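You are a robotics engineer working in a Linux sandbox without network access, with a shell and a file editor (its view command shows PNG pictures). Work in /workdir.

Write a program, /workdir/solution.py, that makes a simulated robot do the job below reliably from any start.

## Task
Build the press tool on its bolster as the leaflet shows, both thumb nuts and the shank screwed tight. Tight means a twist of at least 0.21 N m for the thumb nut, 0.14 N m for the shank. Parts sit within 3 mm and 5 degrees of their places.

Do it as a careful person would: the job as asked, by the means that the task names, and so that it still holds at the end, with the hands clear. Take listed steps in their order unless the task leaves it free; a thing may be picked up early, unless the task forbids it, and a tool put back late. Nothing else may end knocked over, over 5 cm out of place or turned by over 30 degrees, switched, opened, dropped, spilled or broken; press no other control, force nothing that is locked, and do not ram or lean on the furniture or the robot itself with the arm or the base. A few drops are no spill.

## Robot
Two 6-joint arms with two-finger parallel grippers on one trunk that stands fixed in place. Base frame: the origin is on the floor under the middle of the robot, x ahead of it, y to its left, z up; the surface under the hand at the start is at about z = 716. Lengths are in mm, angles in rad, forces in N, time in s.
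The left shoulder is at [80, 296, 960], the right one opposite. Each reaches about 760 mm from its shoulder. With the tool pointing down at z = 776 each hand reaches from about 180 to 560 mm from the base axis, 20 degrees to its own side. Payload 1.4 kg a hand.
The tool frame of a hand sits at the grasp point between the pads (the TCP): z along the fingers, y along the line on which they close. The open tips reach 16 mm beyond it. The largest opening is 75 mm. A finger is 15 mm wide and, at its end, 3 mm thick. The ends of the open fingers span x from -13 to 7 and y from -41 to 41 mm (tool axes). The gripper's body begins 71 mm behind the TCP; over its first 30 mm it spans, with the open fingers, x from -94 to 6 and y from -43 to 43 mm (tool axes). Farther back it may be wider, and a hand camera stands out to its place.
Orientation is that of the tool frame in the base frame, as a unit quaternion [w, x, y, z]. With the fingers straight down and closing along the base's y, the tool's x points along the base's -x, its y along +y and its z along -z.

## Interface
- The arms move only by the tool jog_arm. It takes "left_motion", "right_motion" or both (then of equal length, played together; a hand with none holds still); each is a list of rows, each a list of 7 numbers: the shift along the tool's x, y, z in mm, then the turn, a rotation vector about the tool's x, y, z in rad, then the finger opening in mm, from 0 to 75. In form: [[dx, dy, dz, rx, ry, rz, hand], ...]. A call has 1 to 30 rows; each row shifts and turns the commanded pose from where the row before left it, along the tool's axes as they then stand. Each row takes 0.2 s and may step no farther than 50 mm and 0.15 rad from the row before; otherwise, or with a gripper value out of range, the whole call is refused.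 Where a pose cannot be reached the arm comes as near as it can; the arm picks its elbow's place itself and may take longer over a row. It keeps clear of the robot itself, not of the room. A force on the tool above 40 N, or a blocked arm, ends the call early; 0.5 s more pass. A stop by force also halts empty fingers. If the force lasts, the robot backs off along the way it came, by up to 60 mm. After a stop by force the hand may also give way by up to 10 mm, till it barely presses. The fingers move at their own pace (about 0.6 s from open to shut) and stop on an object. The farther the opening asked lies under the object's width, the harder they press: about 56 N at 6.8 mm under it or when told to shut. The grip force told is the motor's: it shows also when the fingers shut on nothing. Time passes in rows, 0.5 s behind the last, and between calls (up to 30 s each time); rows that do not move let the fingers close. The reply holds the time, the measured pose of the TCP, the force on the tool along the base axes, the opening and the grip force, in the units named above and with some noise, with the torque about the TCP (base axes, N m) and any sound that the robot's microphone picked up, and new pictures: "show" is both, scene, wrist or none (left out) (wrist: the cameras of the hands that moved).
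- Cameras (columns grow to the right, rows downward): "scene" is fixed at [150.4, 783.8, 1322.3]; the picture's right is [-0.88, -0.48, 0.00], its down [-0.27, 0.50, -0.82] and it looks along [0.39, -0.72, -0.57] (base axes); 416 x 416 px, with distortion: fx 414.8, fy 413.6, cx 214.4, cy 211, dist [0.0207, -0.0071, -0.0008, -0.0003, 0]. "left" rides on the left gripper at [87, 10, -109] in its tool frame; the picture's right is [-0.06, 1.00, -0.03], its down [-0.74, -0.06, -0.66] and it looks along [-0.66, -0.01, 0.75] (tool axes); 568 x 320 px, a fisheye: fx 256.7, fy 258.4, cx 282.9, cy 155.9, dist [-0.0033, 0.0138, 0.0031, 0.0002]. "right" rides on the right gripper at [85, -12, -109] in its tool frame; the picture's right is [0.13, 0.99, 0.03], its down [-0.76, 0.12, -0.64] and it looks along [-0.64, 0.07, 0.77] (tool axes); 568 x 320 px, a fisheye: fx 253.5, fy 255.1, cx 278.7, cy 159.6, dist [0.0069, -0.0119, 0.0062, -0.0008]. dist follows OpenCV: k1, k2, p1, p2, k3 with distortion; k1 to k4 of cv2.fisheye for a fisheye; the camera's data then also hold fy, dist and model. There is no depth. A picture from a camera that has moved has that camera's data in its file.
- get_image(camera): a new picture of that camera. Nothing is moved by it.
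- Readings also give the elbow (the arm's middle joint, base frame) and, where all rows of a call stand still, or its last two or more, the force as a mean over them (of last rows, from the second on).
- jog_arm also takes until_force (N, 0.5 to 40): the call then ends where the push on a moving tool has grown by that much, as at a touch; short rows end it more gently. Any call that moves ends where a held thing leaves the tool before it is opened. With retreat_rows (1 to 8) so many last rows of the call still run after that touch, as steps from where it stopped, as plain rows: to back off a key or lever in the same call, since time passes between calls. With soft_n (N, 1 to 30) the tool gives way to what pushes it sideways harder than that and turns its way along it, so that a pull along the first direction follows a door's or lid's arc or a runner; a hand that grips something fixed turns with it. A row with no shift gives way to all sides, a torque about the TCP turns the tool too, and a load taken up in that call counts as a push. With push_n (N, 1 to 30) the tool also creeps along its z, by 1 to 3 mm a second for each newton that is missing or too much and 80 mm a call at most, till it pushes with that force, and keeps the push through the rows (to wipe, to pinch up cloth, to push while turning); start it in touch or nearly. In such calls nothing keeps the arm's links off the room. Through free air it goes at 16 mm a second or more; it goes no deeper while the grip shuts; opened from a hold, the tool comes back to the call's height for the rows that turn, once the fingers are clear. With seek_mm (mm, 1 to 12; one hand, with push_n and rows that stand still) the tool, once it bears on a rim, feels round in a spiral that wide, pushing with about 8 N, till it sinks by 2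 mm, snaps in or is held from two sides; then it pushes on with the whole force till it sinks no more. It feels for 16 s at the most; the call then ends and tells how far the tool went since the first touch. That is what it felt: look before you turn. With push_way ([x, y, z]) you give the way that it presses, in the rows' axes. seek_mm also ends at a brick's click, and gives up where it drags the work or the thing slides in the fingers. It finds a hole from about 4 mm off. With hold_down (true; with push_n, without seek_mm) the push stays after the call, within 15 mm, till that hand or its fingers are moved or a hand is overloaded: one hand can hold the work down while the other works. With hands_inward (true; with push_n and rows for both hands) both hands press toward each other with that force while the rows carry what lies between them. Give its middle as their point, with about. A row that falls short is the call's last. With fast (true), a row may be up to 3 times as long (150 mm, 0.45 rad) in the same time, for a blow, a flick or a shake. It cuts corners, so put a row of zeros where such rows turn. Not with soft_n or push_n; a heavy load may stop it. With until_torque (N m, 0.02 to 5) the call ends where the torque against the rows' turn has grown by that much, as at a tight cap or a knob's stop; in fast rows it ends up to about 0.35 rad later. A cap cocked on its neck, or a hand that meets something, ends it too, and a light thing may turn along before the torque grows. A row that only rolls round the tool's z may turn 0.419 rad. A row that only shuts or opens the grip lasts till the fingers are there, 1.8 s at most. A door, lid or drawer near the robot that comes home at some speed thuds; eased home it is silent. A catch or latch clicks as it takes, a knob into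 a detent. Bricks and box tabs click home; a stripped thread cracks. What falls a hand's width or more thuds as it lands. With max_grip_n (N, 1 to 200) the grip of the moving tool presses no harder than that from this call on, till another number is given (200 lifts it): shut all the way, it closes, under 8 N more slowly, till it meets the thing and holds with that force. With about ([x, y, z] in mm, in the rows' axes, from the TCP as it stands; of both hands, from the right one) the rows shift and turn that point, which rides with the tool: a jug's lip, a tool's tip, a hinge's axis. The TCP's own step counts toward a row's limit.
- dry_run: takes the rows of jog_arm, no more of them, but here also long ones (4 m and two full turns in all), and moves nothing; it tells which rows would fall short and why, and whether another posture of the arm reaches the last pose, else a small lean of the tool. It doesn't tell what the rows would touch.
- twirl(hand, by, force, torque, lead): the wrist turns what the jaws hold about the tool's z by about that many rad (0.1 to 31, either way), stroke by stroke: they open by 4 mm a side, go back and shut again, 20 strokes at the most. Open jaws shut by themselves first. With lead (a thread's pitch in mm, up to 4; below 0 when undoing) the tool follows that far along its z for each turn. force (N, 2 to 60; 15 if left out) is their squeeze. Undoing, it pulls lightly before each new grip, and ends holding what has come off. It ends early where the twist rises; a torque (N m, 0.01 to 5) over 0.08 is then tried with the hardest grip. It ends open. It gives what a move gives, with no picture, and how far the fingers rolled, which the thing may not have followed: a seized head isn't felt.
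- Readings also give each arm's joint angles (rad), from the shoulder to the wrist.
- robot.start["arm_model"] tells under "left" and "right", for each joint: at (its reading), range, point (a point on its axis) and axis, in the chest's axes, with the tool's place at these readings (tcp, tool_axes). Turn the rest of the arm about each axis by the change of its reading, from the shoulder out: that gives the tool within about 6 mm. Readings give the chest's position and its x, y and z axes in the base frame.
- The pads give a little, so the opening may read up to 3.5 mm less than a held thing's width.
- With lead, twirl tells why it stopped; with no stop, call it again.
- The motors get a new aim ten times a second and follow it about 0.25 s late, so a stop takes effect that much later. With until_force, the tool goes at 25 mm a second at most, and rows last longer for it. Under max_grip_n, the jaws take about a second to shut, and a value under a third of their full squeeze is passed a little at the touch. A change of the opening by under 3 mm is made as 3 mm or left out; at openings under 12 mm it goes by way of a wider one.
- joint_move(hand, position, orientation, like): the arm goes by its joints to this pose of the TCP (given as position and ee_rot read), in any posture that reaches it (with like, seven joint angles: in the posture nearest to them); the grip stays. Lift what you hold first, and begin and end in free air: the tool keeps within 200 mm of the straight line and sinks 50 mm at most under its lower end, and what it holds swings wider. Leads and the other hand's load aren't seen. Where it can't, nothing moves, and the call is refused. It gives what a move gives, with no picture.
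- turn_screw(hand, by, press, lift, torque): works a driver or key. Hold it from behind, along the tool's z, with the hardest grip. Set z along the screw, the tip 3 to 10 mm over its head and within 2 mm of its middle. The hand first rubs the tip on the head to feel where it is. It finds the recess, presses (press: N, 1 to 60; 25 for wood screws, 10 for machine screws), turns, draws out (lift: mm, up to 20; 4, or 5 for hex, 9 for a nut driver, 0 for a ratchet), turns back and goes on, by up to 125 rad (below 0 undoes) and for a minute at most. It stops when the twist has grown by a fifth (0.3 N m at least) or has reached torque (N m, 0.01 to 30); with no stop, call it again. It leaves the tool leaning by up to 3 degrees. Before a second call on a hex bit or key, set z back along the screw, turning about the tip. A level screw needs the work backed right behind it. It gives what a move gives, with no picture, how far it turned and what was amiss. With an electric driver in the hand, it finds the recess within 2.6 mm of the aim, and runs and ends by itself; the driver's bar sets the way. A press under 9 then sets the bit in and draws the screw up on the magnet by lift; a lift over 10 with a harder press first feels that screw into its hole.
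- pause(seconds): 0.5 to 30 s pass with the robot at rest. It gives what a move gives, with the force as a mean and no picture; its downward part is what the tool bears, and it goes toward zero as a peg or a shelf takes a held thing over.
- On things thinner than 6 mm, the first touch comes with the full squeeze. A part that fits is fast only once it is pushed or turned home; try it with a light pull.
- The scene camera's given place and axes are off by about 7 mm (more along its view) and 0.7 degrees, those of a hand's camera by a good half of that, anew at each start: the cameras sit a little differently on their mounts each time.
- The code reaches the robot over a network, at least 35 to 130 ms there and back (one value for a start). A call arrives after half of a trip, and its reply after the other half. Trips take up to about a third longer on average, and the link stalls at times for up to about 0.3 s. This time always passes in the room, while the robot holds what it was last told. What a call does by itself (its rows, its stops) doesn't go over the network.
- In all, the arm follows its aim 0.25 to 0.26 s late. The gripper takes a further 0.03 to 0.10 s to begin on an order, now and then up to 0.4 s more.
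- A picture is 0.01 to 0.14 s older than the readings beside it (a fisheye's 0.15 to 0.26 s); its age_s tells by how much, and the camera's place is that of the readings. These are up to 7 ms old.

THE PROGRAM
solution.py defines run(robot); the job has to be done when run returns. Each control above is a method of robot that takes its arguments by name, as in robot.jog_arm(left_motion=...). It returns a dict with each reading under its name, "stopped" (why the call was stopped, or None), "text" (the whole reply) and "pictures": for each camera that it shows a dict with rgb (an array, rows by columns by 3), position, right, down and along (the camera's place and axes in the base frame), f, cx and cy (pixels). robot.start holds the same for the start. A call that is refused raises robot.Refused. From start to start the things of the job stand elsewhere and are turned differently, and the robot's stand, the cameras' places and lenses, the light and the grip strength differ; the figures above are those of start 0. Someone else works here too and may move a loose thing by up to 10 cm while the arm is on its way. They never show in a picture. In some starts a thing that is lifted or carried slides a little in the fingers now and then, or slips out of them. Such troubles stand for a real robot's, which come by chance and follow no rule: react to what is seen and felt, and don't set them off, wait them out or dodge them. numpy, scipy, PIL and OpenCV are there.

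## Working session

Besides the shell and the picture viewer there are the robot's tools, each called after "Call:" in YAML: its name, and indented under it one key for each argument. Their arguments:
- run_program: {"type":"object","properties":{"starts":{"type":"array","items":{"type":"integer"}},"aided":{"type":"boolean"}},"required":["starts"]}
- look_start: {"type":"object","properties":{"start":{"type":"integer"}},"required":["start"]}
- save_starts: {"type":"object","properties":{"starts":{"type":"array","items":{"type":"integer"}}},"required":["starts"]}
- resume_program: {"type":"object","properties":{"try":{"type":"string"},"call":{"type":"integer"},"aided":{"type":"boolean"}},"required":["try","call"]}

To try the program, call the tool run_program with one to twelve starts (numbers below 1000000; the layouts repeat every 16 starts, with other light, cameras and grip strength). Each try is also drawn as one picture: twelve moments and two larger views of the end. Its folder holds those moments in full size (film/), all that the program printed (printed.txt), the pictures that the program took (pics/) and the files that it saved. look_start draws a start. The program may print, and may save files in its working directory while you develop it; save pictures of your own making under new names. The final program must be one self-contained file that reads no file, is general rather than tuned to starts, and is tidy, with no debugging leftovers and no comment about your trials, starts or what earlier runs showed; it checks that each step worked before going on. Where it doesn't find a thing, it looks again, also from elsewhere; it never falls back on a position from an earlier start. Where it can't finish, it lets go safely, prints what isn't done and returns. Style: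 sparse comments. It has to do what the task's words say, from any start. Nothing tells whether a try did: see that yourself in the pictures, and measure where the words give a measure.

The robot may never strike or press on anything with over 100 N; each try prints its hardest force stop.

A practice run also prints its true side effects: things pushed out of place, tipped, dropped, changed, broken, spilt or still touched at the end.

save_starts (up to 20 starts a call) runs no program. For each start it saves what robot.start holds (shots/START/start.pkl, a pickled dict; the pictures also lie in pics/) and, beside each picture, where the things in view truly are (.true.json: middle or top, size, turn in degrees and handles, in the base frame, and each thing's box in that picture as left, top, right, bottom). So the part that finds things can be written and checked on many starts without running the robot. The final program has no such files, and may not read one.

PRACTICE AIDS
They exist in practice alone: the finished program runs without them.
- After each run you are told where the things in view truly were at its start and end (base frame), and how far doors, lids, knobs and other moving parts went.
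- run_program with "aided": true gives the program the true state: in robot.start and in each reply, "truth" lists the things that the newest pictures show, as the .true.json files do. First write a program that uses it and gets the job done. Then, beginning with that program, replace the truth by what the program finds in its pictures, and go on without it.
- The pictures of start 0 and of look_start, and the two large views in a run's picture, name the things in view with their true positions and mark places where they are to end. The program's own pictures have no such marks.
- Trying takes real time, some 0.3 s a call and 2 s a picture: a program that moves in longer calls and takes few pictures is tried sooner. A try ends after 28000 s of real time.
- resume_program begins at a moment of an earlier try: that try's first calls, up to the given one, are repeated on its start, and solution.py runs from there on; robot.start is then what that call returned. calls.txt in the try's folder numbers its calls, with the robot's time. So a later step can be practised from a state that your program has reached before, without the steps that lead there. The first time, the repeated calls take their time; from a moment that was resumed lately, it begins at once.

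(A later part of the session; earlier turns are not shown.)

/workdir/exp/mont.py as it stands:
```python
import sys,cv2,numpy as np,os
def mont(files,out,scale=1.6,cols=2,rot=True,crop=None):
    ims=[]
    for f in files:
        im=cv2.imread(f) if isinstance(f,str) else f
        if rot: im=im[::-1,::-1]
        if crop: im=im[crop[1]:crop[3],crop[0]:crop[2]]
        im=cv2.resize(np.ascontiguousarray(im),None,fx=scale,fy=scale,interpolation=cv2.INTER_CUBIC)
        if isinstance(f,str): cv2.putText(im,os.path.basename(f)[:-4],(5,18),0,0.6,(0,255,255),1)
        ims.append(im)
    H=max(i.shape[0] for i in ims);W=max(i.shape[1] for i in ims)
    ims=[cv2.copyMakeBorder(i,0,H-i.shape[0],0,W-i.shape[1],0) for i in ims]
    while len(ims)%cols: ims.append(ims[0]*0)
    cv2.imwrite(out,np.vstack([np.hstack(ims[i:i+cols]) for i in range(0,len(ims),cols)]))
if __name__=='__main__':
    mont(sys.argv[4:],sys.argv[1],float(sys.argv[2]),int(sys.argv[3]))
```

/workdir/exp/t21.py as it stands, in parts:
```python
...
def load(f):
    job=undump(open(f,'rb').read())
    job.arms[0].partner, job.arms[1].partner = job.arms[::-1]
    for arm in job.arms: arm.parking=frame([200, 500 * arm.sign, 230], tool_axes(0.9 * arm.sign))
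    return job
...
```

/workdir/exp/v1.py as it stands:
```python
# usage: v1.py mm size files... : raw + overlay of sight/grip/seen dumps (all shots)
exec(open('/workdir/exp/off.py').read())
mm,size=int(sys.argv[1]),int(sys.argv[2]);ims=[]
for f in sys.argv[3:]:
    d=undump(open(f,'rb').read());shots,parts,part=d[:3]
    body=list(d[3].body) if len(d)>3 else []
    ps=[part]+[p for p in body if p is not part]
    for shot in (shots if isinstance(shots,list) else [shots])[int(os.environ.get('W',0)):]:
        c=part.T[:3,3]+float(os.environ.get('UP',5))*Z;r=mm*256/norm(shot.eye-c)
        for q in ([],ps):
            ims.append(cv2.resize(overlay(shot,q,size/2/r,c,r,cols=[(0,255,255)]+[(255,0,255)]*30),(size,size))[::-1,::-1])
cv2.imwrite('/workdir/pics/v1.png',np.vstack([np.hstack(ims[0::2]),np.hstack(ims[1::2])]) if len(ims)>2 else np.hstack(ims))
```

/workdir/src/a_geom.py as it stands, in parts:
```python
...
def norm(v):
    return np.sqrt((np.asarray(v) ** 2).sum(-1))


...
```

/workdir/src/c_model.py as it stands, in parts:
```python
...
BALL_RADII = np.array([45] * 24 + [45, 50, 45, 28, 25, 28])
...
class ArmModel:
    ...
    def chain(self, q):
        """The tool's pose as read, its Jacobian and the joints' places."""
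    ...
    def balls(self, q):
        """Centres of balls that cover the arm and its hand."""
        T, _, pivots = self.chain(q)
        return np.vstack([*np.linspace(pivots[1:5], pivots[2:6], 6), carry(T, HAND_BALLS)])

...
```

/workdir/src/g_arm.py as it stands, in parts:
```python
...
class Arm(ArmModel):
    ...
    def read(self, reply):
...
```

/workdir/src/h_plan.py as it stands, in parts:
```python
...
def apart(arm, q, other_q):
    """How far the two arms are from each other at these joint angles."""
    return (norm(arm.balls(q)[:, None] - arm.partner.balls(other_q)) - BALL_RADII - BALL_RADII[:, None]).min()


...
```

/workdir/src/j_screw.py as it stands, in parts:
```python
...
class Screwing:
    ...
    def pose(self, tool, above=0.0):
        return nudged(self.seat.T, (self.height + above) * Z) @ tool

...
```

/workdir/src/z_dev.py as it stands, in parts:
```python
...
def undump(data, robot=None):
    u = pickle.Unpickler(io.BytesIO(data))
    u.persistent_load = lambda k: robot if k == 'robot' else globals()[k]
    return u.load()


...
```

```bash
cd /workdir && cat src/e_parts.py src/f_bench.py
```

```text
# ---------------------------------------------------------------- the parts

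def row(*items):
    """(x, diameter, bottom, top) items, mirrored along a plate's middle line."""
    return [(side * x, 0, *rest) for x, *rest in items for side in ((1, -1) if x else (1,))]


# Sizes hold for a set of size 1. The first block or round is the piece that has the colour.
Kind = namedtuple("Kind", "count colour blocks rounds bores bevel", defaults=[0.0])
DOWEL_X, PILLAR_X, PUNCH_X = 38, 68, 19
RACK_SLOTS = [("dowel", -78), ("dowel", -26), ("pillar", 26), ("pillar", 78)]
RACK_ROW, RACK_FLOOR = 28, 4
KINDS = {
    "bolster": Kind(1, "grey", [(184, 90, 0, 22)], [], row((PILLAR_X, 16.4, 4, 22), (DOWEL_X, 10.4, 4, 22))),
    "punch plate": Kind(1, "blue", [(176, 48, 0, 14)], row((DOWEL_X, 7.8, 14, 48)),
                        row((PILLAR_X, 23.6, 0, 14), (PUNCH_X, 8.2, 0, 14), (0, 12.2, 0, 14)), 0.8),
    "die plate": Kind(1, "grey", [(104, 48, 0, 14)], [],
                      row((DOWEL_X, 10.6, 0, 14), (PUNCH_X, 8.5, 0, 14), (0, 12.5, 0, 14))),
    "stripper plate": Kind(1, "red", [(104, 48, 0, 10)], [],
                           row((DOWEL_X, 10.6, 0, 10), (PUNCH_X, 9.5, 0, 10), (0, 13.5, 0, 10))),
    "head plate": Kind(1, "black", [(100, 48, 0, 12)], [], row((DOWEL_X, 8.9, 0, 12), (0, 10.1, 0, 12))),
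    "spring": Kind(2, "green", [], row((0, 27, 0, 44)), row((0, 18.8, 0, 43)), 1.5),
    "bush": Kind(2, "gold", [], row((0, 22.6, 5.5, 19.5), (0, 17.5, 19.5, 24), (0, 30.2, 0, 5.5)), row((0, 16.2, 0, 24)), 0.7),
    "spacer": Kind(2, "gold", [], row((0, 22, 0, 10)), row((0, 10.6, 0, 10)), 0.8),
    "thumb nut": Kind(2, "grey", [], row((0, 27.5, 4.8, 15.6), (0, 18.5, 0, 4.8)), row((0, 8.9, 0, 15.6)), 0.8),
    "thin punch": Kind(2, "black", [], row((0, 13.8, 38, 48), (0, 7.8, 0, 38)), []),
    "thick punch": Kind(1, "black", [], row((0, 17.8, 38, 48), (0, 11.8, 0, 38)), []),
    "shank": Kind(1, "grey", [], row((0, 24, 10, 54.2), (0, 24.5, 26, 30.3), (0, 9.5, 0, 10)), [], 0.7),
    "dowel": Kind(2, "grey", [], row((0, 9.8, 0, 58)), [], 1.0),
    "pillar": Kind(2, "grey", [], row((0, 15.8, 0, 100)), [], 1.0),
    "rack": Kind(1, "wood", [(204, 100, 0, 24)], [],
                 [(x, side * RACK_ROW, bore, RACK_FLOOR, 24)
                  for side, bores in ((1, (12, 10, 14, 10)), (-1, (12, 12, 18, 18)))
                  for (_, x), bore in zip(RACK_SLOTS, bores)]),
}


class Shape:
    """A part's form, standing on z = 0, made of blocks (length, width, bottom, top) and
    of rounds and bores (x, y, diameter, bottom, top)."""

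    def __init__(self, kind, size):
        self.blocks = np.reshape(kind.blocks, (-1, 4)) * size
        self.rounds = np.reshape(kind.rounds, (-1, 5)) * size
        self.bores = np.reshape(kind.bores, (-1, 5)) * size
        self.solids, lines, skin = [], [], []
        for length, width, *levels in self.blocks:
            ends = corners((-length / 2, length / 2), (-width / 2, width / 2), levels)
            self.solids.append(Solid(ends))
            lines += [segment(a, b, 4) for a, b in itertools.combinations(ends, 2) if (a != b).sum() == 1]
            skin.append(corners(*(np.linspace(-a / 2, a / 2, int(a / 5)) for a in (length, width)), levels[1:]))
        for x, y, diameter, *levels in self.rounds:
            rim = spokes(16) * diameter / 2 + [x, y, 0]
            self.solids.append(Solid(np.vstack([rim + z * Z for z in levels])))
            skin += [rim + z * Z for z in np.linspace(*levels, int(np.ptp(levels) / 7 + 2))]
        circles = [(x, y, diameter, z) for x, y, diameter, *levels in self.bores for z in levels]
        bevel, inset = kind.bevel, 0.5 if len(self.bores) == 1 else 1.0
        for x, y, diameter, bottom, top in self.rounds:
            circles += [(x, y, diameter - bevel, bottom + bevel / 2),
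                        (x, y, diameter - 2 * inset * bevel, top - (1 - inset) * bevel)]
        for x, y, diameter, z in circles:
            out = spokes(int(8 + diameter))
            lines.append((out * diameter / 2 + [x, y, z], cross(Z, out)))
        self.points, self.tangents = (np.vstack(column) for column in zip(*lines))
        self.skin = np.vstack(skin + [self.points] * len(self.blocks))
        self.height = self.points[:, 2].max()
        self.round = not len(self.blocks)
        self.width = self.rounds[0, 2] if self.round else self.blocks[0, 1]
        self.volume = (sum(length * width * (top - bottom) for length, width, bottom, top in self.blocks)
                       + sum(sign * np.pi / 4 * diameter ** 2 * (top - bottom)
                             for sign, items in ((1, self.rounds), (-1, self.bores)) for *_, diameter, bottom, top in items))

    def outline(self, eye):
        """Points on the edges that show from eye, and their directions."""
        lines = [(self.points, self.tangents)]
        for x, y, diameter, bottom, top in self.rounds:
            to_eye = eye[:2] - [x, y]
            for sign in (1, -1):
                side = spokes(1, heading(to_eye) + sign * np.arccos(min(1, diameter / 2 / norm(to_eye))))[0]
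                lines.append(segment(*(side * diameter / 2 + [x, y, z] for z in (bottom, top)), 3.5))
        points, tangents = (np.vstack(column) for column in zip(*lines))
        shown = ~np.any([solid.hides(eye, points + 0.8 * unit(eye - points), -0.05) for solid in self.solids], 0)
        return points[shown], tangents[shown]

    @cached_property
    def rests(self):
        """The poses in which it can lie on the bench: upright, on its side and upside down."""
        hull = Solid(np.vstack([solid.points for solid in self.solids]))
        sides = hull.planes[abs(hull.planes[:, 2]) < 0.5]
        side = sides[np.argmax(sides[:, :3] @ hull.centre + sides[:, 3]), :3]
        down = np.array([norm(side[:2]), 0, side[2]]) if self.round else side
        turns = np.eye(3), rot(unit(cross(down, -Z)) * np.arccos(-down[2])), rot(np.pi * X)
        return [frame([*-(R @ hull.centre)[:2], -(hull.points @ R[2]).min()], R) for R in turns]


class Part:
    def __init__(self, name, shape, T):
        self.name, self.shape, self.colour = name, shape, KINDS[name].colour
        self.put(T)

    def put(self, T):
        self.T = T
        self.solids = [solid.at(T) for solid in self.shape.solids]
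        self.skin = carry(T, self.shape.skin)
        self.centre = carry(T, self.shape.height / 2 * Z)

    def at(self, T):
        return Part(self.name, self.shape, T)

    def distance(self, points):
        return np.min([solid.distance(points) for solid in self.solids], 0)

    def gap_to(self, other):
        if norm(self.centre - other.centre) > 240:
            return np.inf
        return min(self.distance(other.skin).min(), other.distance(self.skin).min())

    def outline(self, view, others):
        points, tangents = self.shape.outline(carry(inv(self.T), view.eye))
        points, tangents = carry(self.T, points), tangents @ self.T[:3, :3].T
        seen = view.sees(points + 0.8 * unit(view.eye - points), [s for p in others if p is not self for s in p.solids])
        return points[seen], tangents[seen]

    def rims(self, view, others):
        """The outline without the edges that run along the part's axis."""
        points, tangents = self.outline(view, others)
        across = abs(tangents @ self.T[:3, 2]) < 0.9
        return points[across], tangents[across]

    def tint(self, view, others):
        """The share of its coloured piece that shows in that colour."""
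        solid = self.solids[0]
        points = self.skin[abs(solid.distance(self.skin)) < 0.5] * 0.92 + 0.08 * solid.centre
        seen = view.sees(points + 2.5 * unit(view.eye - points), [s for p in others if p is not self for s in p.solids])
        return view.shows(self.colour, view.pixels(points[seen])[None]).mean() if seen.sum() > 3 else 0.0

    def coloured(self, points):
        """Which of the points, seen from above, are on its coloured top; and that top's height."""
        level = self.solids[0].points[:, 2].max() - 1.5
        local = carry(inv(self.T), points * [1, 1, 0] + level * Z)
        on_top = self.shape.solids[0].distance(local) < 0
        for x, y, diameter, *_ in self.shape.bores:
            on_top &= norm(local[..., :2] - [x, y]) > diameter / 2
        return on_top, level


def move_all(parts, motion):
    for part in parts:
        part.put(motion @ part.T)


def joint_outline(parts, view, others):
    return [np.vstack(column) for column in zip(*(part.outline(view, {*parts, *others}) for part in parts))]


def best_shift(parts, views, others, radius, step=2.0):
    """The level shift within radius at which parts agree best with the pictures, and how well."""
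    steps = np.arange(-int(radius / step), int(radius / step) + 1) * step
    shifts, total, count = corners(steps, steps, [0]), np.zeros(len(steps) ** 2), 10
    for view in views:
        points, tangents = joint_outline(parts, view, others)
        total, count = total + view.agreement(points, tangents, shifts), count + len(points)
    best = np.argmax(total - 0.7 * norm(shifts))
    return total[best] / count, shifts[best]


def fit_pose(parts, views, others, spread, axes=None, reaches=(3, 2, 1.5, 1.5)):
    """Moves parts as one onto the pictures' edges; spread is for shifts, turns (along axes) and size.

    Returns the correction, its covariance and the share of the outline that fits.
    """
    axes = frame(parts[0].T[:3, 3]) if axes is None else axes
    poses = [part.T for part in parts]

    def motion(x):
        return axes @ frame(x[:3], rot(x[3:6])) @ inv(axes)

    def outlines(x):
        for part, T in zip(parts, poses):
            part.put(motion(x) @ T)
        for view in views:
            points, tangents = joint_outline(parts, view, others)
            local = carry(inv(motion(x) @ axes), points)
            model = partial(lambda local, y: carry(motion(y) @ axes, local * (1 + y[6])), local)
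            yield view, model(x), tangents, model

    x, covariance, share = fit_outlines(outlines, np.maximum(np.append(spread, 0)[:7], 1e-5), reaches)
    for part, T in zip(parts, poses):
        part.put(motion(x) @ T)
    return x, covariance, share


# ---------------------------------------------------------------- what is on the bench

CELL = 3.0
CELLS = np.dstack(np.meshgrid(np.arange(90, 870, CELL), np.arange(-690, 690, CELL), [0], indexing="ij"))
ON_BENCH = [2, 2, 0, 0, 0, 0.06]
LEAFLET_LEAN = 0.44


def poll(shots, colour, points):
    """The share of the pictures that show a colour at each point."""
    votes, voices = 0.0, 0.03
    for shot in shots:
        pixels, rays = shot.pixels(points), shot.eye - points
        weight = shot.sample(pixels, shot.open_pixels) * (norm(rays) < 620) * abs(rays[..., 2]) * 250 ** 2 / norm(rays) ** 3
        votes, voices = votes + weight * shot.shows(colour, pixels), voices + weight
    return (votes / voices).astype(np.float32)


def likeness(part, shots, yaws):
    """For each yaw and cell, how far the colours suggest that the part lies there."""
    steps = np.arange(-int(norm(part.skin[:, :2]).max() / CELL) - 5, 0) * CELL
    steps = np.concatenate([steps, [0], -steps[::-1]])
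    around = corners(steps, steps, [0]).reshape(len(steps), -1, 3)
    votes = poll(shots, part.colour, CELLS + part.coloured(around)[1] * Z)
    shadow = Solid(np.vstack([part.solids[0].points * [1, 1, 0] + z * Z for z in (-1, 1)]))
    maps = []
    for yaw in yaws:
        inner, outer = part.coloured(around @ rot(yaw * Z))[0], abs(shadow.distance(around @ rot(yaw * Z)) - 11) < 4
        maps.append(cv2.filter2D(votes, -1, inner / max(inner.sum(), 1) - outer / outer.sum()))
    return np.array(maps)


def peaks(heights, count, least):
    rows, cols = np.nonzero((heights == cv2.dilate(heights, np.ones((9, 9)))) & (heights > least))
    return sorted(zip(rows, cols), key=lambda cell: -heights[cell])[:count]


def nearest_views(shots, point, count=6):
    framing = [shot for shot in shots if shot.sees(point + 15 * spokes(4)).any() and norm(shot.eye - point) < 620]
    return sorted(framing, key=lambda shot: norm(shot.eye - point))[:count]


class Bench:
    """The knots, the leaflet and the parts, as far as they are known."""

    def __init__(self, shots):
        self.marks = calibrate(shots)
        self.parts, self.built = [], []
        self.resize(0.97)
        self.leaflet = self.find_leaflet(shots)
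        top = ndimage.binary_fill_holes(ndimage.binary_closing(poll(shots, "wood", CELLS) > 0.5, np.ones((35, 35))))
        self.margin = ndimage.distance_transform_edt(top) * CELL
        plates = [part for name in list(KINDS)[:5] for _, part in self.candidates(name, shots, [0])[:1]]
        fits = [fit_pose([part], nearest_views(shots, part.centre, 8), [], ON_BENCH + [0.04], reaches=(4, 3, 2, 1.5, 1.5))
                for part in plates]
        self.resize(self.size * (1 + np.median([x[6] for x, _, share in fits if share > 0.7] or [0])))

    def resize(self, size):
        self.size = size
        self.shapes = {name: Shape(kind, size) for name, kind in KINDS.items()}

    def new(self, name, T):
        return Part(name, self.shapes[name], T)

    def named(self, name):
        return [part for part in self.parts if part.name == name]

    def missing(self):
        return [name for name, kind in KINDS.items() if len(self.named(name)) < kind.count]

    def find_leaflet(self, shots):
        """A wedge behind the straight edge where bench wood meets leaning paper."""
        paper, wood = poll(shots, "grey", CELLS), poll(shots, "wood", CELLS)
        shape = Shape(Kind(1, "grey", [(40, 330, 0, 2)], [], []), 1.0).solids[0]
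        steps = np.arange(-60, 61) * CELL
        around = corners(steps, steps, [1]).reshape(len(steps), -1, 3)
        best = -1.0, None
        for yaw in np.arange(-0.6, 0.6, 0.025):
            behind, before = (shape.distance(around @ rot(yaw * Z) + d * X) < 0 for d in (-20, 20))
            merit = (cv2.filter2D(paper - wood, -1, behind / behind.sum(), borderType=cv2.BORDER_CONSTANT)
                     + cv2.filter2D(wood, -1, before / before.sum(), borderType=cv2.BORDER_CONSTANT)) - CELLS[..., 0] / 2000
            if merit.max() > best[0]:
                best = merit.max(), frame(CELLS.reshape(-1, 3)[merit.argmax()], rot(yaw * Z))
        face = best[1] @ frame(R=rot(LEAFLET_LEAN * Y))
        across = np.arange(-360, 361, CELL)
        strip = carry(face, corners([0], across, range(6, 40, 3))).reshape(len(across), -1, 3)
        gain = np.cumsum((poll(shots, "grey", strip) - poll(shots, "wood", strip) * 0.7 - 0.1).mean(1))
        ends = across[gain[across < -165].argmin()] - 8, across[across > 165][gain[across > 165].argmax()] + 8
        return Solid(np.vstack([carry(face, corners([-3], ends, (0, 340))), carry(best[1], corners([190], ends, [0]))]))

    def evidence(self, part, views):
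        """How surely pictures show the part where it is thought to be; None if it is out of sight."""
        others = [p for p in self.parts if p is not part]
        grid = corners(*(np.linspace(a.min(), a.max(), 12)[1:-1] for a in part.solids[0].points.T[:2]), [0])
        on_top, level = part.coloured(grid)
        spots, votes = grid[on_top] + level * Z, []
        for view in views:
            seen = view.sees(spots, [solid for p in others for solid in p.solids])
            if seen.sum() > 0.4 * len(seen):
                votes.append(view.shows(part.colour, view.pixels(spots[seen])[None]).mean())
        return best_shift([part], views, others, 0)[0] * min(1.0, 0.3 + np.mean(votes)) if votes else None

    def settle(self, parts, views, radius, turns=(0,)):
        """Moves parts as one to where they show best, within radius and by one of the turns."""
        others = [p for p in self.parts if p not in parts]
        motions = [nudged(np.eye(4), turn=turn * Z, about=parts[0].solids[0].centre) for turn in turns]
        tried = [best_shift([p.at(motion @ p.T) for p in parts], views, others, radius) for motion in motions]
        k = np.argmax([merit for merit, _ in tried])
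        move_all(parts, frame(tried[k][1]) @ motions[k])
        return fit_pose(parts, views, others, ON_BENCH)[2]

    def group(self, part):
        """The part with all that moves along with it, the carrier first."""
        racks = [[rack] + [p for p in self.parts if p.shape.round and rack.distance(p.T[:3, 3]) < 0]
                 for rack in self.named("rack")]
        return next(list(parts) for parts in (self.built, *racks, [part]) if part in parts)

    def align(self, shot, parts, spread):
        """Moves the shot so that it shows the parts where they are thought to be; returns how well they fit."""
        before = parts[0].T
        x, _, share = fit_pose(parts, [shot], self.parts, spread)
        motion = before @ inv(parts[0].T)
        move_all(parts, motion)
        if share > 0.4:
            shot.move(motion)
        note("  align", len(parts), x[:6] * [1, 1, 1, 1e3, 1e3, 1e3], share)
        return share

    def register(self, shot, slack=1.0):
        """Finds where a picture was taken from, by the knots and the large parts around."""
        count = locate(shot, self.marks, slack)
        note("  look", count, shot.wobble * [1, 1, 1, 1e3, 1e3, 1e3])
        large = [p for p in self.parts if not p.shape.round and p not in (shot.arm.held, shot.arm.partner.held)
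                 and norm(p.centre - shot.eye) < 400 and shot.sees(p.skin).mean() > 0.15]
        if large:
            large.sort(key=lambda p: norm(p.centre - shot.tool[:3, 3]))
            if self.align(shot, large, WOBBLE * (1 if count >= 5 else 2)) < 0.6 and count < 6:
                merit, shift = best_shift(large, [shot], self.parts, 16)
                note("!! coarse", merit, shift)
                if merit > 0.25:
                    shot.move(frame(-shift))
                    self.align(shot, large, 4 * WOBBLE)
        return shot

    def candidates(self, name, shots, rests):
        """(evidence, part) for the places where such a part may lie, the likeliest first."""
        shape, found = self.shapes[name], []
        for rest in (shape.rests[k] for k in rests):
            on_end = abs(rest[2, 2]) > 0.9
            yaws = [0.0] if shape.round and on_end else np.arange(0, np.pi * (2 - on_end), 0.2 if shape.round else 0.06)
            turns = [0] if len(yaws) == 1 else [-0.03, 0, 0.03] if on_end else np.add.outer([0, np.pi], [-0.1, 0, 0.1]).ravel()
            maps = likeness(self.new(name, rest), shots, yaws)
            for cell in peaks(maps.max(0) * (self.margin > 0), 2 * KINDS[name].count + 3, 0.25):
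                part = self.new(name, frame(CELLS[cell], rot(yaws[maps[:, cell[0], cell[1]].argmax()] * Z)) @ rest)
                views = nearest_views(shots, part.centre)
                if views and self.vacant(part):
                    self.settle([part], views, 6, turns)
                    found.append((self.evidence(part, views) or 0.0, part))
        return sorted(found, key=lambda entry: -entry[0])

    def vacant(self, part):
        return self.leaflet.distance(part.centre) > 0 and all(part.gap_to(other) > -2 for other in self.parts)

    def find_rack(self, shots):
        """The rack shows by the bright tops of the pins that stand in it."""
        slots = [(name, np.array([x, -RACK_ROW, RACK_FLOOR]) * self.size) for name, x in RACK_SLOTS]
        tops = {name: cv2.dilate(likeness(self.new(name, frame(p * Z)), shots, [0.0])[0], np.ones((3, 3)))
                for name, p in slots[1:3]}
        yaws = np.arange(0, 2 * np.pi, 0.04)
        maps = np.array([sum(np.roll(tops[name].clip(0, 0.6), -(rot(yaw * Z) @ p / CELL).round().astype(int)[:2], (0, 1))
                             for name, p in slots) for yaw in yaws])
        for cell in peaks(maps.max(0) * (self.margin > 20), 4, 0.5):
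            T = frame(CELLS[cell], rot(yaws[maps[:, cell[0], cell[1]].argmax()] * Z))
            parts = [self.new("rack", T)] + [self.new(name, T @ frame(p)) for name, p in slots]
            if self.settle(parts, nearest_views(shots, T[:3, 3] + 40 * Z, 8), 6, (-0.04, 0, 0.04)) > 0.55:
                self.parts += parts
                return

    def find(self, shots, any_face=False):
        """Adds the missing parts that the shots show."""
        if "rack" in self.missing():
            self.find_rack(shots)
        for large in (True, False):
            found = [entry for name in self.missing() if name != "rack" and self.shapes[name].round != large
                     for entry in self.candidates(name, shots, range(3) if any_face else [int(name == "shank")])]
            for evidence, part in sorted(found, key=lambda entry: -entry[0]):
                ok = evidence > 0.15 and part.name in self.missing() and self.vacant(part)
                note("cand", part.name, round(evidence, 2), part.centre.round(), ok, self.vacant(part))
                if ok:
                    self.parts.append(part)
```

Call:
resume_program:
  try: "028_start9"
  call: 1089
  aided: true

```text
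start 9: the program ran to its end; ended at 1912 s after 201 calls; force stops 0; side effects: pt shank is still touched; picture: runs/029_start9/film.png
truly, at the start (base frame, mm): guide pillar middle [488.0, 359.0, 771.0], turned -70.0 degrees; long dowel middle [524.0, 264.0, 751.0], turned -87.0 degrees; brass spacer middle [651.0, 324.0, 724.0], turned 97.0 degrees; pillar spring middle [342.0, 354.0, 740.0], turned 147.0 degrees; bronze guide bush middle [359.0, 435.0, 731.0], turned -35.0 degrees; guide pillar middle [506.0, 312.0, 771.0], turned 85.0 degrees; long dowel middle [541.0, 217.0, 751.0], turned -65.0 degrees; brass spacer middle [335.0, -114.0, 724.0], turned -9.0 degrees; pillar spring middle [719.0, 256.0, 740.0], turned 58.0 degrees; bronze guide bush middle [313.0, 451.0, 731.0], turned 50.0 degrees; die plate middle [326.0, -9.0, 726.0], turned -67.0 degrees; stripper plate middle [360.0, -368.0, 724.0], turned 91.0 degrees; punch plate middle [555.0, -341.0, 742.0], turned -105.0 degrees; thin punch middle [352.0, 165.0, 742.0], turned -26.0 degrees; thick punch middle [604.0, 438.0, 742.0], turned 134.0 degrees; thin punch middle [543.0, 23.0, 742.0], turned 144.0 degrees
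truly, at the end (base frame, mm): guide pillar middle [464.0, 40.0, 771.0], turned -25.0 degrees; pillar spring middle [464.0, 40.0, 762.0], turned 36.0 degrees; bronze guide bush middle [452.0, -91.0, 795.0], turned -88.0 degrees; guide pillar middle [453.0, -91.0, 771.0], turned -113.0 degrees; pillar spring middle [453.0, -91.0, 762.0], turned -23.0 degrees; bronze guide bush middle [465.0, 40.0, 795.0], turned 89.0 degrees; die plate middle [459.0, -25.0, 747.0], turned -94.0 degrees; stripper plate middle [459.0, -25.0, 768.0], turned -94.0 degrees; punch plate middle [459.0, -25.0, 812.0], turned 84.0 degrees; head plate middle [459.0, -25.0, 820.0], turned -96.0 degrees; thumb nut middle [335.0, 288.0, 727.0], turned 134.0 degrees; thumb nut middle [455.0, -62.0, 830.0], turned 174.0 degrees; shank middle [459.0, -21.0, 860.0], turned 144.0 degrees; bolster middle [458.0, -25.0, 730.0], turned -94.0 degrees; press tool leaflet middle [740.0, -57.0, 846.0], turned -82.0 degrees; pin stand middle [489.0, 279.0, 731.0], turned -70.0 degrees
EXC <run_path>.Trouble: the right arm was stopped: out of reach
```

```bash
cd /workdir; ./lg 029_start9 | grep -E "TRUTH|SWEEP|STROKE|TIGHT|SEEN|PECK|GRIP|!!|Error|Trouble|Lost|END|way" | cut -c1-200
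```

```text
[1089 0] TRUTH [{'name': 'guide pillar', 'centre': [464.0, 41.0, 771.0], 'size': [15.0, 15.0, 97.0], 'yaw': -26.0, 'tilt': 1, 'foot_top_z': [723.0, 820.0]}, {'name': 'pillar spring', 'centre': [463.0,
[1089 0] SWEEP 12 right 0.21
[1092 1709] SEEN thumb nut -0.89 -1.00 42.34 20.31 0.66 [-0.4 -0.3 -1] 0.83
[1096 1713] STROKE 0 [([335.0, 288.0, 727.0], 134.0, 0), ([454.0, -62.0, 831.0], -113.0, 0)]
[1100 1719] STROKE [([335.0, 288.0, 727.0], 134.0, 0), ([454.0, -62.0, 831.0], -120.0, 0)] 0 [-0.4 0.3 -3.3 16.4 2.2 77.5] 0.21 26.30 12.20
[1105 1728] STROKE [([335.0, 288.0, 727.0], 134.0, 0), ([454.0, -62.0, 831.0], -125.0, 0)] 0 [-0.4 -1.1 -1 13.9 0.4 68.5] 0.18 26.30 10.80
[1110 1737] STROKE [([335.0, 288.0, 727.0], 134.0, 0), ([454.0, -62.0, 831.0], -128.0, 0)] 0 [2.5 -4.6 3.1 11.1 6.5 66.9] 0.12 26.60 9.30
[1115 1746] STROKE [([335.0, 288.0, 727.0], 134.0, 0), ([454.0, -62.0, 831.0], -130.0, 0)] 0 [1.8 -0.7 -4.6 17.9 1.1 68.3] 0.11 26.60 12.20
[1121 1752] TIGHT 1 [([335.0, 288.0, 727.0], 134.0, 0), ([455.0, -62.0, 831.0], -130.0, 0)] [-0.3 -1.7 6.4 -21.2 -11.6 34.9] -17.88 0.18 0.11 50.10
[1123 1753] TIGHT 2 [([335.0, 288.0, 727.0], 134.0, 0), ([454.0, -62.0, 831.0], -132.0, 0)] [2.5 -32.7 5.4 -16.3 13.3 42.5] -48.75 0.26 0.11 50.10
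[1125 1754] TIGHT 3 [([335.0, 288.0, 727.0], 134.0, 0), ([454.0, -62.0, 831.0], -133.0, 0)] [-1.4 29.3 -13.4 -15.9 12.6 43.8] -87.52 0.31 0.11 49.90
[1127 1755] TIGHT 4 [([335.0, 288.0, 727.0], 134.0, 0), ([454.0, -62.0, 831.0], -135.0, 0)] [1 27.7 -19.6 -18.5 12.7 45.7] -123.80 0.33 0.11 50.60
[1129 1756] TIGHT 5 [([335.0, 288.0, 727.0], 134.0, 0), ([455.0, -62.0, 831.0], -137.0, 0)] [-5.6 12.9 -16.7 -21.1 10.7 44.9] -165.69 0.30 0.11 49.60
[1131 1757] TIGHT 6 [([335.0, 288.0, 727.0], 134.0, 0), ([455.0, -62.0, 831.0], -139.0, 0)] [0.2 -14.2 7.7 -25.8 13.1 47.8] -204.23 0.28 0.11 49.70
[1133 1757] TIGHT 7 [([335.0, 288.0, 727.0], 134.0, 0), ([455.0, -62.0, 831.0], -142.0, 0)] [-0.4 -36.1 12.3 -23.6 11.7 46.9] -240.44 0.31 0.11 49.70
[1135 1758] TIGHT 8 [([335.0, 288.0, 727.0], 134.0, 0), ([455.0, -62.0, 831.0], -144.0, 0)] [-6.1 -19.2 12.9 -24 11 46.7] -283.59 0.33 0.11 50.40
[1137 1759] TIGHT 9 [([335.0, 288.0, 727.0], 134.0, 0), ([455.0, -62.0, 831.0], -146.0, 0)] [-1.4 -26 15.6 -26.2 11 48.7] -321.08 0.32 0.11 49.70
[1139 1760] TIGHT 10 [([335.0, 288.0, 727.0], 134.0, 0), ([454.0, -62.0, 831.0], -148.0, 0)] [-0.9 -37.1 14.2 -25.3 11.8 49.8] -359.81 0.35 0.11 50.40
[1141 1761] TIGHT 11 [([335.0, 288.0, 727.0], 134.0, 0), ([454.0, -62.0, 831.0], -150.0, 0)] [-1.6 -35.5 15.5 -26.5 11.4 50.1] -399.13 0.33 0.11 49.70
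[1143 1762] TIGHT 12 [([335.0, 288.0, 727.0], 134.0, 0), ([454.0, -62.0, 831.0], -152.0, 0)] [-3.4 -40 19.3 -29.2 10.7 51.4] -436.09 0.39 0.11 50.30
[1145 1762] TIGHT 13 [([335.0, 288.0, 727.0], 134.0, 0), ([454.0, -62.0, 831.0], -154.0, 0)] [-8.2 -32.8 6.9 -18.1 11.9 50.9] -476.54 0.36 0.11 50.60
[1147 1763] TIGHT 14 [([335.0, 288.0, 727.0], 134.0, 0), ([454.0, -62.0, 831.0], -155.0, 0)] [-8.6 29.3 -6.6 -15.7 12.8 54.4] -512.49 0.38 0.11 49.70
[1149 1764] TIGHT 15 [([335.0, 288.0, 727.0], 134.0, 0), ([454.0, -62.0, 831.0], -157.0, 0)] [-8.6 25.4 -16.5 -21 13 54.4] -552.36 0.45 0.11 50.40
[1151 1765] TIGHT 16 [([335.0, 288.0, 727.0], 134.0, 0), ([455.0, -62.0, 831.0], -159.0, 1)] [-8.2 -21.5 11.1 -29.5 13.3 55] -592.26 0.36 0.11 50.20
[1153 1766] TIGHT 17 [([335.0, 288.0, 727.0], 134.0, 0), ([454.0, -62.0, 831.0], -162.0, 0)] [-8.5 -36.9 13.8 -23.8 12.3 55.3] -631.62 0.39 0.11 49.90
[1155 1766] TIGHT 18 [([335.0, 288.0, 727.0], 134.0, 0), ([454.0, -62.0, 831.0], -164.0, 0)] [-8.9 -27.8 15.6 -25 12.3 55.8] -670.68 0.41 0.11 50.00
[1157 1767] TIGHT 19 [([335.0, 288.0, 727.0], 134.0, 0), ([454.0, -62.0, 831.0], -166.0, 0)] [-9.4 -35.3 11.3 -21.3 12.2 53.5] -712.57 0.38 0.11 50.10
[1159 1768] TIGHT 20 [([335.0, 288.0, 727.0], 134.0, 0), ([454.0, -62.0, 831.0], -169.0, 0)] [-10.2 -0.6 11.4 -21.2 13.2 53.8] -751.23 0.40 0.11 50.30
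[1161 1769] TIGHT 21 [([335.0, 288.0, 727.0], 134.0, 0), ([454.0, -62.0, 831.0], -171.0, 0)] [-10.6 -12.9 14 -24.2 12.7 56.7] -787.87 0.39 0.11 50.00
[1163 1770] TIGHT 22 [([335.0, 288.0, 727.0], 134.0, 0), ([454.0, -62.0, 831.0], -173.0, 0)] [-10.6 -35.6 17.3 -27.4 11.9 56] -828.69 0.43 0.11 50.50
[1165 1771] TIGHT 23 [([335.0, 288.0, 727.0], 134.0, 0), ([454.0, -62.0, 831.0], -175.0, 0)] [-10.9 -37.8 15.7 -25.4 11.5 53.7] -870.90 0.42 0.11 49.40
[1167 1771] TIGHT 24 [([335.0, 288.0, 727.0], 134.0, 0), ([454.0, -62.0, 831.0], -177.0, 0)] [-9.8 -36.8 14.2 -23.5 14.1 56.7] -908.33 0.37 0.11 50.10
[1169 1772] TIGHT 25 [([335.0, 288.0, 727.0], 134.0, 0), ([454.0, -62.0, 831.0], -178.0, 0)] [-10.6 -22.2 15.6 -24.3 13.9 59.9] -944.16 0.45 0.11 49.90
[1171 1773] TIGHT 26 [([335.0, 288.0, 727.0], 134.0, 0), ([454.0, -62.0, 831.0], 180.0, 0)] [-10.2 -36.5 13.7 -22.9 16 63.4] -980.41 0.46 0.11 50.10
[1173 1774] TIGHT 27 [([335.0, 288.0, 727.0], 134.0, 0), ([454.0, -62.0, 831.0], 178.0, 0)] [-10.3 -14.4 13.3 -21.7 16.9 64.5] -1018.99 0.48 0.11 50.20
[1175 1775] TIGHT 28 [([335.0, 288.0, 727.0], 134.0, 0), ([454.0, -62.0, 831.0], 176.0, 0)] [-10.4 -13 14.5 -22 17 66.1] -1057.03 0.47 0.11 49.80
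[1177 1776] TIGHT 29 [([335.0, 288.0, 727.0], 134.0, 0), ([454.0, -62.0, 831.0], 173.0, 0)] [-11.1 -24.2 13.6 -20.8 16 66.4] -1096.20 0.48 0.11 49.80
[1180 1777] SEEN thumb nut -0.97 -2.00 41.61 19.89 0.63 [0 0.2 -1.8] 0.63
[1181 1780] way 8.10 [(array([329., 33., 12]), np.int64(1), -96, np.float64(0.59)), (array([401., -168., 12]), np.int64(1), -96, np.float64(0.08)), (array([401., -168., 12]), np.int64(1), -42, np.floa
[1190 1795] GRIP shank 0.23 [0.3 -0.8 0.4]
[1191 1795] way 7.51 [(array([331., 34., 12]), np.int64(1), -96, np.float64(0.0)), (array([401., -168., 12]), np.int64(1), -96, np.float64(0.08)), (array([401., -168., 12]), np.int64(1), -42, np.float
[1200 1811] way 5.42 [(array([401., -167., 12]), np.int64(1), -42, np.float64(1.14)), (array([446., -25., 101]), np.int64(1), -42, np.float64(2.28))]
[1203 1815] !! again [4.9 2.2 3.9 3.9 -3.7 -1.9]
[1210 1825] GRIP shank 0.23 [0.7 -0.6 0.5]
[1211 1825] way 4.28 [(array([402., -167., 12]), np.int64(1), -42, np.float64(0.0)), (array([446., -25., 101]), np.int64(1), -42, np.float64(2.28))]
[1231 1854] PECK shank 0 [0 0] [0.5 0.7 1.3] [0.9 -0.1] 2.35
[1242 1865] PECK shank 1 [0 -0.2] [1.3 0.3 2.4] [1 -2.4] 2.15
[1250 1873] PECK shank 2 [-0.2 -0.2] [1.2 1.4 2] [1.3 0] 1.81
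[1261 1884] PECK shank 3 [-0.2 -0.2] [-0.3 0.7 1.2] [-0.5 2] 2.44
[1272 1894] PECK shank 4 [0 -0.2] [0.8 0.8 2.7] [0.8 0.7] 2.13
[1279 1900] PECK shank 5 [-0.2 -0.2] [0.1 0.5 2] [-0.2 0.1] 1.20
[1289 1910] PECK shank 6 [-0.2 -0.4] [0.4 0.2 1.1] [0 -0.8] 0.88
[1290 1912] !! jog_arm None ['right hand out of reach, approached as far as the arm can: row 2 (row 2: the arm would meet the other arm; short by 4.0 mm and 0.017 rad)']
 raise Trouble(f"the {self.side} arm was stopped: {reply['stopped'] or 'out of reach'}")
<run_path>.Trouble: the right arm was stopped: out of reach
[1290 1912] END wall 665.69
```

```bash
cd /workdir
UP=5 W=0 python exp/v1.py 60 400 runs/029_start9/1289_sight.pkl runs/029_start9/1211_grip.pkl; cat > exp/t30.py <<'E'
exec(open('/workdir/exp/off.py').read())
shots,parts,part,seat=undump(open('/workdir/runs/029_start9/1289_sight.pkl','rb').read())
a=shots[0].arm; b=a.partner
print(a.q,b.q,apart(a,a.q,b.q),apart(a,a.command,b.command))
D=(norm(a.balls(a.q)[:, None] - b.balls(b.q)) - BALL_RADII - BALL_RADII[:, None])
for k in np.argsort(D.ravel())[:6]: print(np.unravel_index(k,D.shape),D.ravel()[k])
print(a.pose[:3,3],b.pose[:3,3]); print(a.chain(a.q)[2],b.chain(b.q)[2])
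R=pickle.load(open('/workdir/runs/029_start9/replies.pkl','rb'))
print(np.array(R[-1][2]['right_motion']))
E
OMP_NUM_THREADS=1 python exp/t30.py; grep lookout runs/029_start9/log.txt
```

```text
[ 0.93  0.83  1.35  0.9   2.23 -1.6 ] [ 0.43  0.63  1.52  0.3   1.25 -0.38] 31.915967336681945 27.658830288232025
(np.int64(29), np.int64(25)) 31.915967336681945
(np.int64(2), np.int64(17)) 32.1892775767605
(np.int64(21), np.int64(17)) 32.1892775767605
(np.int64(6), np.int64(17)) 32.22239775446744
(np.int64(10), np.int64(17)) 34.53672820084796
(np.int64(26), np.int64(26)) 35.765209943033
[442.97 -18.96 148.58] [520.08  50.96 150.76]
[[  60.   -300.    199.2 ]
 [  71.85 -283.91  240.1 ]
 [ 187.41 -127.7   418.82]
 [ 327.23   61.47  327.82]
 [ 353.7    97.05  256.61]
 [ 348.74   53.99  226.12]] [[ 60.   300.   199.2 ]
 [ 78.16 291.57 240.1 ]
 [220.29 226.24 452.71]
 [436.29 126.96 368.49]
 [506.7   94.65 336.32]
 [493.51  88.23 285.46]]
[[ 18.51  -6.23 -15.78   0.04  -0.01   0.03   0.  ]
 [ 18.61  -6.14 -16.17   0.04  -0.01   0.03   0.  ]]
[1215 1835]   lookout 1.59 1.15 [522.8  56.2 155. ] [  6.1 187.8  68.6]
```

View /workdir/pics/v1.png

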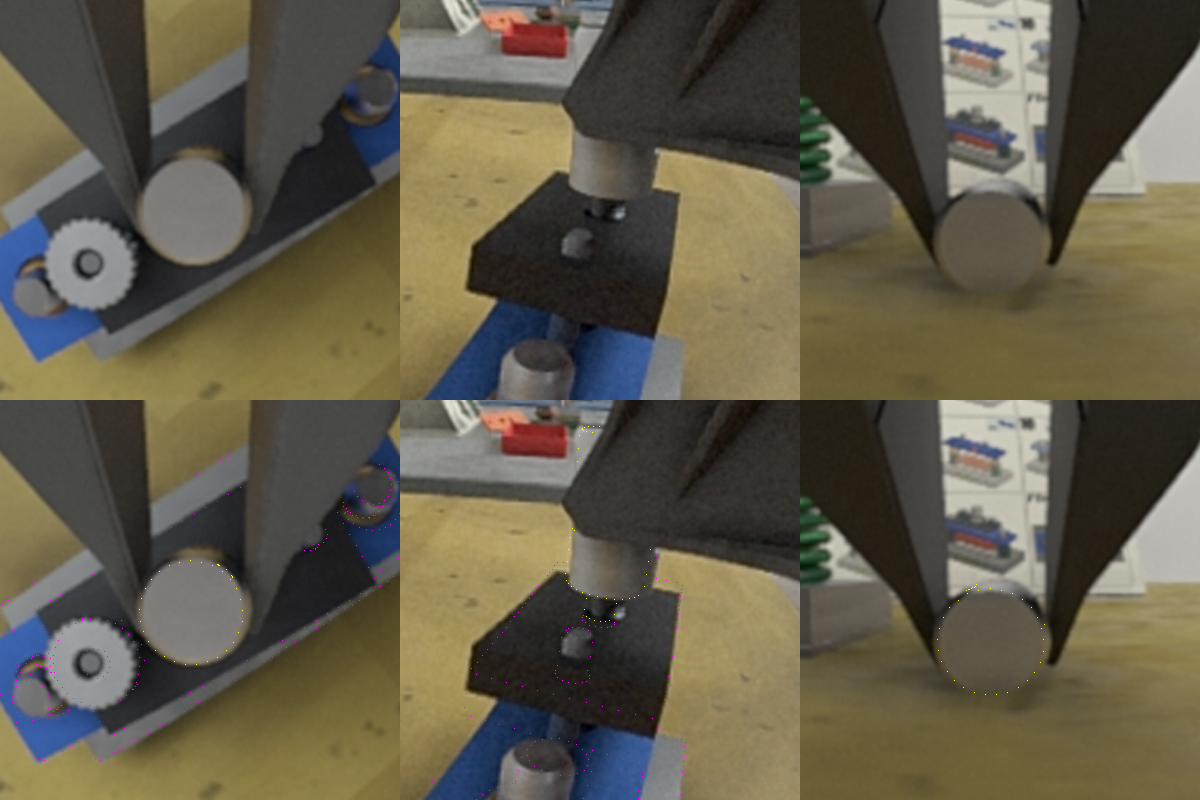

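```bash
cd /workdir && cat exp/off.py | head -60; cat exp/t20.py exp/t13.py exp/par.sh; ls exp/cache; ls -d runs/*/ | tr '\n' ' ' | sed 's#runs/##g'
```

```text
# offline helpers: load sources, build calibrated surveys
import pickle,glob,sys,time,json,os
sys.path.insert(0,'/workdir/exp')
from mont import mont
for f in sorted(glob.glob('/workdir/src/[a-z]_*.py')): exec(compile(open(f).read(),f,'exec'))
np.set_printoptions(precision=2,suppress=True,linewidth=200)
def readq(arm,o):
    q=np.array(o[arm.side+'_joint angles'])[JOINTS];T,J,_=arm.chain(q)
    w=np.array([10,10,10,1e3,1e3,1e3]);m=offset(T,frame(o[arm.side+'_position']-BENCH_HEIGHT*Z,quat_matrix(o[arm.side+'_ee_rot'])))*w;J=J*w[:,None]
    return q+np.linalg.solve(J.T@J+1e6*np.eye(6),J.T@m)
def load_survey(s,fresh=False):
    fn=f'/workdir/exp/cache/s{s}.pkl'
    if os.path.exists(fn) and not fresh: return pickle.load(open(fn,'rb'))
    log=pickle.load(open(f'/workdir/runs/006_start{s}/log.pkl','rb'));st=log[0][2];shots=[];arms=[]
    for h in('left','right'):
        arm=ArmModel(h,st);V=[];arms.append(arm)
        for n,k,o in log:
            if 'left_position' in o: last=o
            if n=='get_image' and k['camera']==h: V.append((o['pictures'][h],last))
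        assert arm.fit_mount([(V[i][0],V[i][1][h+'_finger_gap']) for i in(2,3,7,8,9)])
        for p,o in V:
            if o[h+'_finger_gap']<5:
                q=readq(arm,o);shots.append(Shot(p,arm,q,o['qc'][h]-q,0))
    marks=calibrate(shots)
    os.makedirs('/workdir/exp/cache',exist_ok=True)
    r=(arms,shots,marks,st['truth']);pickle.dump(r,open(fn,'wb'));return r
def u8(a,g=1.): return (255*(np.clip(a,0,255)/255)**g).astype(np.uint8)[...,::-1].copy()
def note(*a): pass
def mosaic(shots,b,step=1.6,z=8):
    xs=np.arange(110,860,step);ys=np.arange(-680,680,step);g=corners(xs,ys,[z]).reshape(len(xs),len(ys),3);t=0;n=1e-9
    for v in shots:
        px=v.pixels(g);r=v.eye-g;w=v.sample(px,v.open_pixels).clip(0,1).round()*(r[...,2]/norm(r))**8*(200/norm(r))**2
        t=t+w[...,None]*v.sample(px);n=n+w[...,None]
    im=u8(t/n,0.8)
    P=lambda p:((p[:,[1,0]]-[ys[0],xs[0]])/step).round().astype(np.int32)
    for p in b.parts:
        cv2.polylines(im,[cv2.convexHull(P(p.skin+4*unit(p.skin-p.centre)))],True,(255,0,255),1)
    cv2.polylines(im,[cv2.convexHull(P(b.leaflet.points))],True,(0,255,255),1)
    for c in cv2.findContours((b.margin>0).astype(np.uint8),cv2.RETR_LIST,cv2.CHAIN_APPROX_NONE)[0]:
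        cv2.polylines(im,[P(CELLS[c[:,0,1],c[:,0,0]])],True,(255,255,0),1)
    return im
def overlay(v,parts,k=3,centre=None,r=60,cols=None,size=None):
    im=cv2.resize(u8(v.rgb,0.8),None,fx=k,fy=k,interpolation=cv2.INTER_CUBIC)
    for i,p in enumerate(parts):
        for u in (v.pixels(p.outline(v,parts)[0])+.5)*k-.5:
            if np.isfinite(u).all(): cv2.circle(im,(int(round(u[0])),int(round(u[1]))),0 if k<4 else 1,(0,255,255) if cols is None else cols[i],-1)
    if centre is not None:
        c=(v.pixels(centre)+.5)*k;im=cv2.getRectSubPix(im,(int(2*r*k),int(2*r*k)),(round(c[0])+.5,round(c[1])+.5))
    return im
def crops(shots,p,n=4,mm=45,size=260,parts=()):
    p=np.array(p,float);out=[]
    for v in nearest_views(shots,p,n):
        r=mm*256/norm(v.eye-p);out.append(cv2.resize(overlay(v,list(parts),size/2/r,p,r),(size,size)))
    return out
def renew(parts,size):
    shapes={n:Shape(k,size) for n,k in KINDS.items()}
    for p in parts:
        p.shape=shapes[p.name];p.put(p.T)
def fit_dims(name,size,cases,reaches=(3,2,1.5,1.5,1.5),pose_sd=(2,2,1,.006,.006,.03),fixed=()):
    """cases: list of (views, part, others): each has its own 6-dof pose; dims shared; + edge bias px"""
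from off import *
import off,types
np.set_printoptions(precision=1)
L=[];off.note=lambda *a:L.append(a)
def fake(s):
    arms,shots,marks,truth=load_survey(s);b=pickle.load(open(f'cache/b{s}.pkl','rb'))
    for a in arms: a.__class__=Arm;a.sign=1 if a.side=='left' else -1;a.held=None;a.grasp=np.eye(4)
    return arms,b
if __name__=='__main__':
  for s in map(int,sys.argv[1:]):
    arms,bench=fake(s);size=bench.size;bench.built=bench.named('bolster');out=[];t=time.time()
    T=frame([400,100,50],tool_axes(.5,.3,.2))
    if s==0: print([(a.postures(T)-a.solve(T))*1e3 for a in arms])
    for step in STEPS:
        for x in step.places:
            goal=Seat(frame(np.array([x,0,step.level])*size),list(bench.built),[(m-step.level)*size for m in step.mouths],step.slack,step.force)
            c=[p for p in bench.named(step.name) if p not in bench.built]
            if not c: continue
            part=min(c,key=lambda p:norm(p.T[:3,3]-goal.T[:3,3]))
            try:
                a,b=plan(bench,arms,part,goal);u=L[-1][2];out.append(step.name[:3]+':'+'>'.join('LR'[e[1]]+str(e[2]) for e in u[::2])+f'({L[-1][1]-2:.1f})'+'^'*(b.lift>0))
            except Trouble as e: out.append(step.name[:3]+':FAIL'+str(part.centre.round()))
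            part.put(goal.T);bench.built.append(part)
    print(s,round(time.time()-t),*out)
from off import *
import off
L=[]
off.note=lambda *a:L.append(a)
for s in map(int,sys.argv[1:]):
    arms,shots,marks,truth=load_survey(s);off.calibrate=lambda shots:marks;L.clear()
    t=time.time();b=Bench(shots);t1=time.time();b.find(shots);t2=time.time()
    pickle.dump(b,open(f'cache/b{s}.pkl','wb'))
    A=np.array([t['centre'][:2] for t in truth]);B=np.array([min([p.centre[:2] for p in b.named(t['name'].replace('brass ','').replace('bronze guide ','').replace('guide ','').replace('long ','').replace('pillar s','s'))] or [np.zeros(2)],key=lambda c:norm(c-t['centre'][:2])) for t in truth])
    M=cv2.estimateAffinePartial2D(A,B)[0];r=norm(A@M[:,:2].T+M[:,2]-B)
    print(s,'t',round(t1-t),round(t2-t1),'size',round(b.size,3),'missing',b.missing(),'bad',[(t['name'],x.round(1)) for t,x in zip(truth,r) if x>1.3],'leaf',b.leaflet.points[[0,2],:2].round().ravel())
    print('   low',[(a[1],float(a[2]),*a[3][:2].tolist()) for a in L if a[4] and a[2]<0.35],'next',[(a[1],float(a[2]),*a[3][:2].tolist(),a[5]) for a in L if not a[4] and (a[2]>0.3 or a[5] and a[2]>0.1)])
#!/bin/bash
# par.sh script args... : splits args over two processes
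export OMP_NUM_THREADS=1; s=$1; shift; n=$(( ($# + 1) / 2 ))
python $s "${@:1:$n}" > /tmp/a.txt 2>&1 & python $s "${@:$((n+1))}" > /tmp/b.txt 2>&1; wait; cat /tmp/a.txt /tmp/b.txt | sed 's/np.float64//g' | tr -d "'" | cut -c1-${W:-260}
b0.pkl
b1.pkl
b10.pkl
b11.pkl
b2.pkl
b3.pkl
b4.pkl
b5.pkl
b6.pkl
b7.pkl
b8.pkl
b9.pkl
dims0.pkl
dims6.pkl
dimsb0.pkl
dimsb6.pkl
ft.pkl
hyst.pkl
s0.pkl
s1.pkl
s10.pkl
s11.pkl
s2.pkl
s3.pkl
s4.pkl
s5.pkl
s6.pkl
s7.pkl
s8.pkl
s9.pkl
002_start0/ 004_start0/ 004_start1/ 005_start0/ 005_start7/ 006_start0/ 006_start1/ 006_start10/ 006_start11/ 006_start2/ 006_start3/ 006_start4/ 006_start5/ 006_start6/ 006_start7/ 006_start8/ 006_start9/ 007_start13/ 007_start14/ 007_start3/ 007_start7/ 008_start7/ 009_start7/ 010_start10/ 010_start5/ 010_start7/ 011_start10/ 011_start11/ 011_start3/ 011_start5/ 011_start7/ 011_start9/ 012_start7/ 013_start7/ 014_start7/ 015_start7/ 016_start7/ 017_start7/ 018_start3/ 019_start3/ 020_start10/ 020_start11/ 020_start3/ 020_start5/ 020_start7/ 020_start9/ 021_start9/ 022_start9/ 023_start9/ 024_start9/ 025_start9/ 026_start9/ 027_start9/ 028_start9/ 029_start9/ 
```

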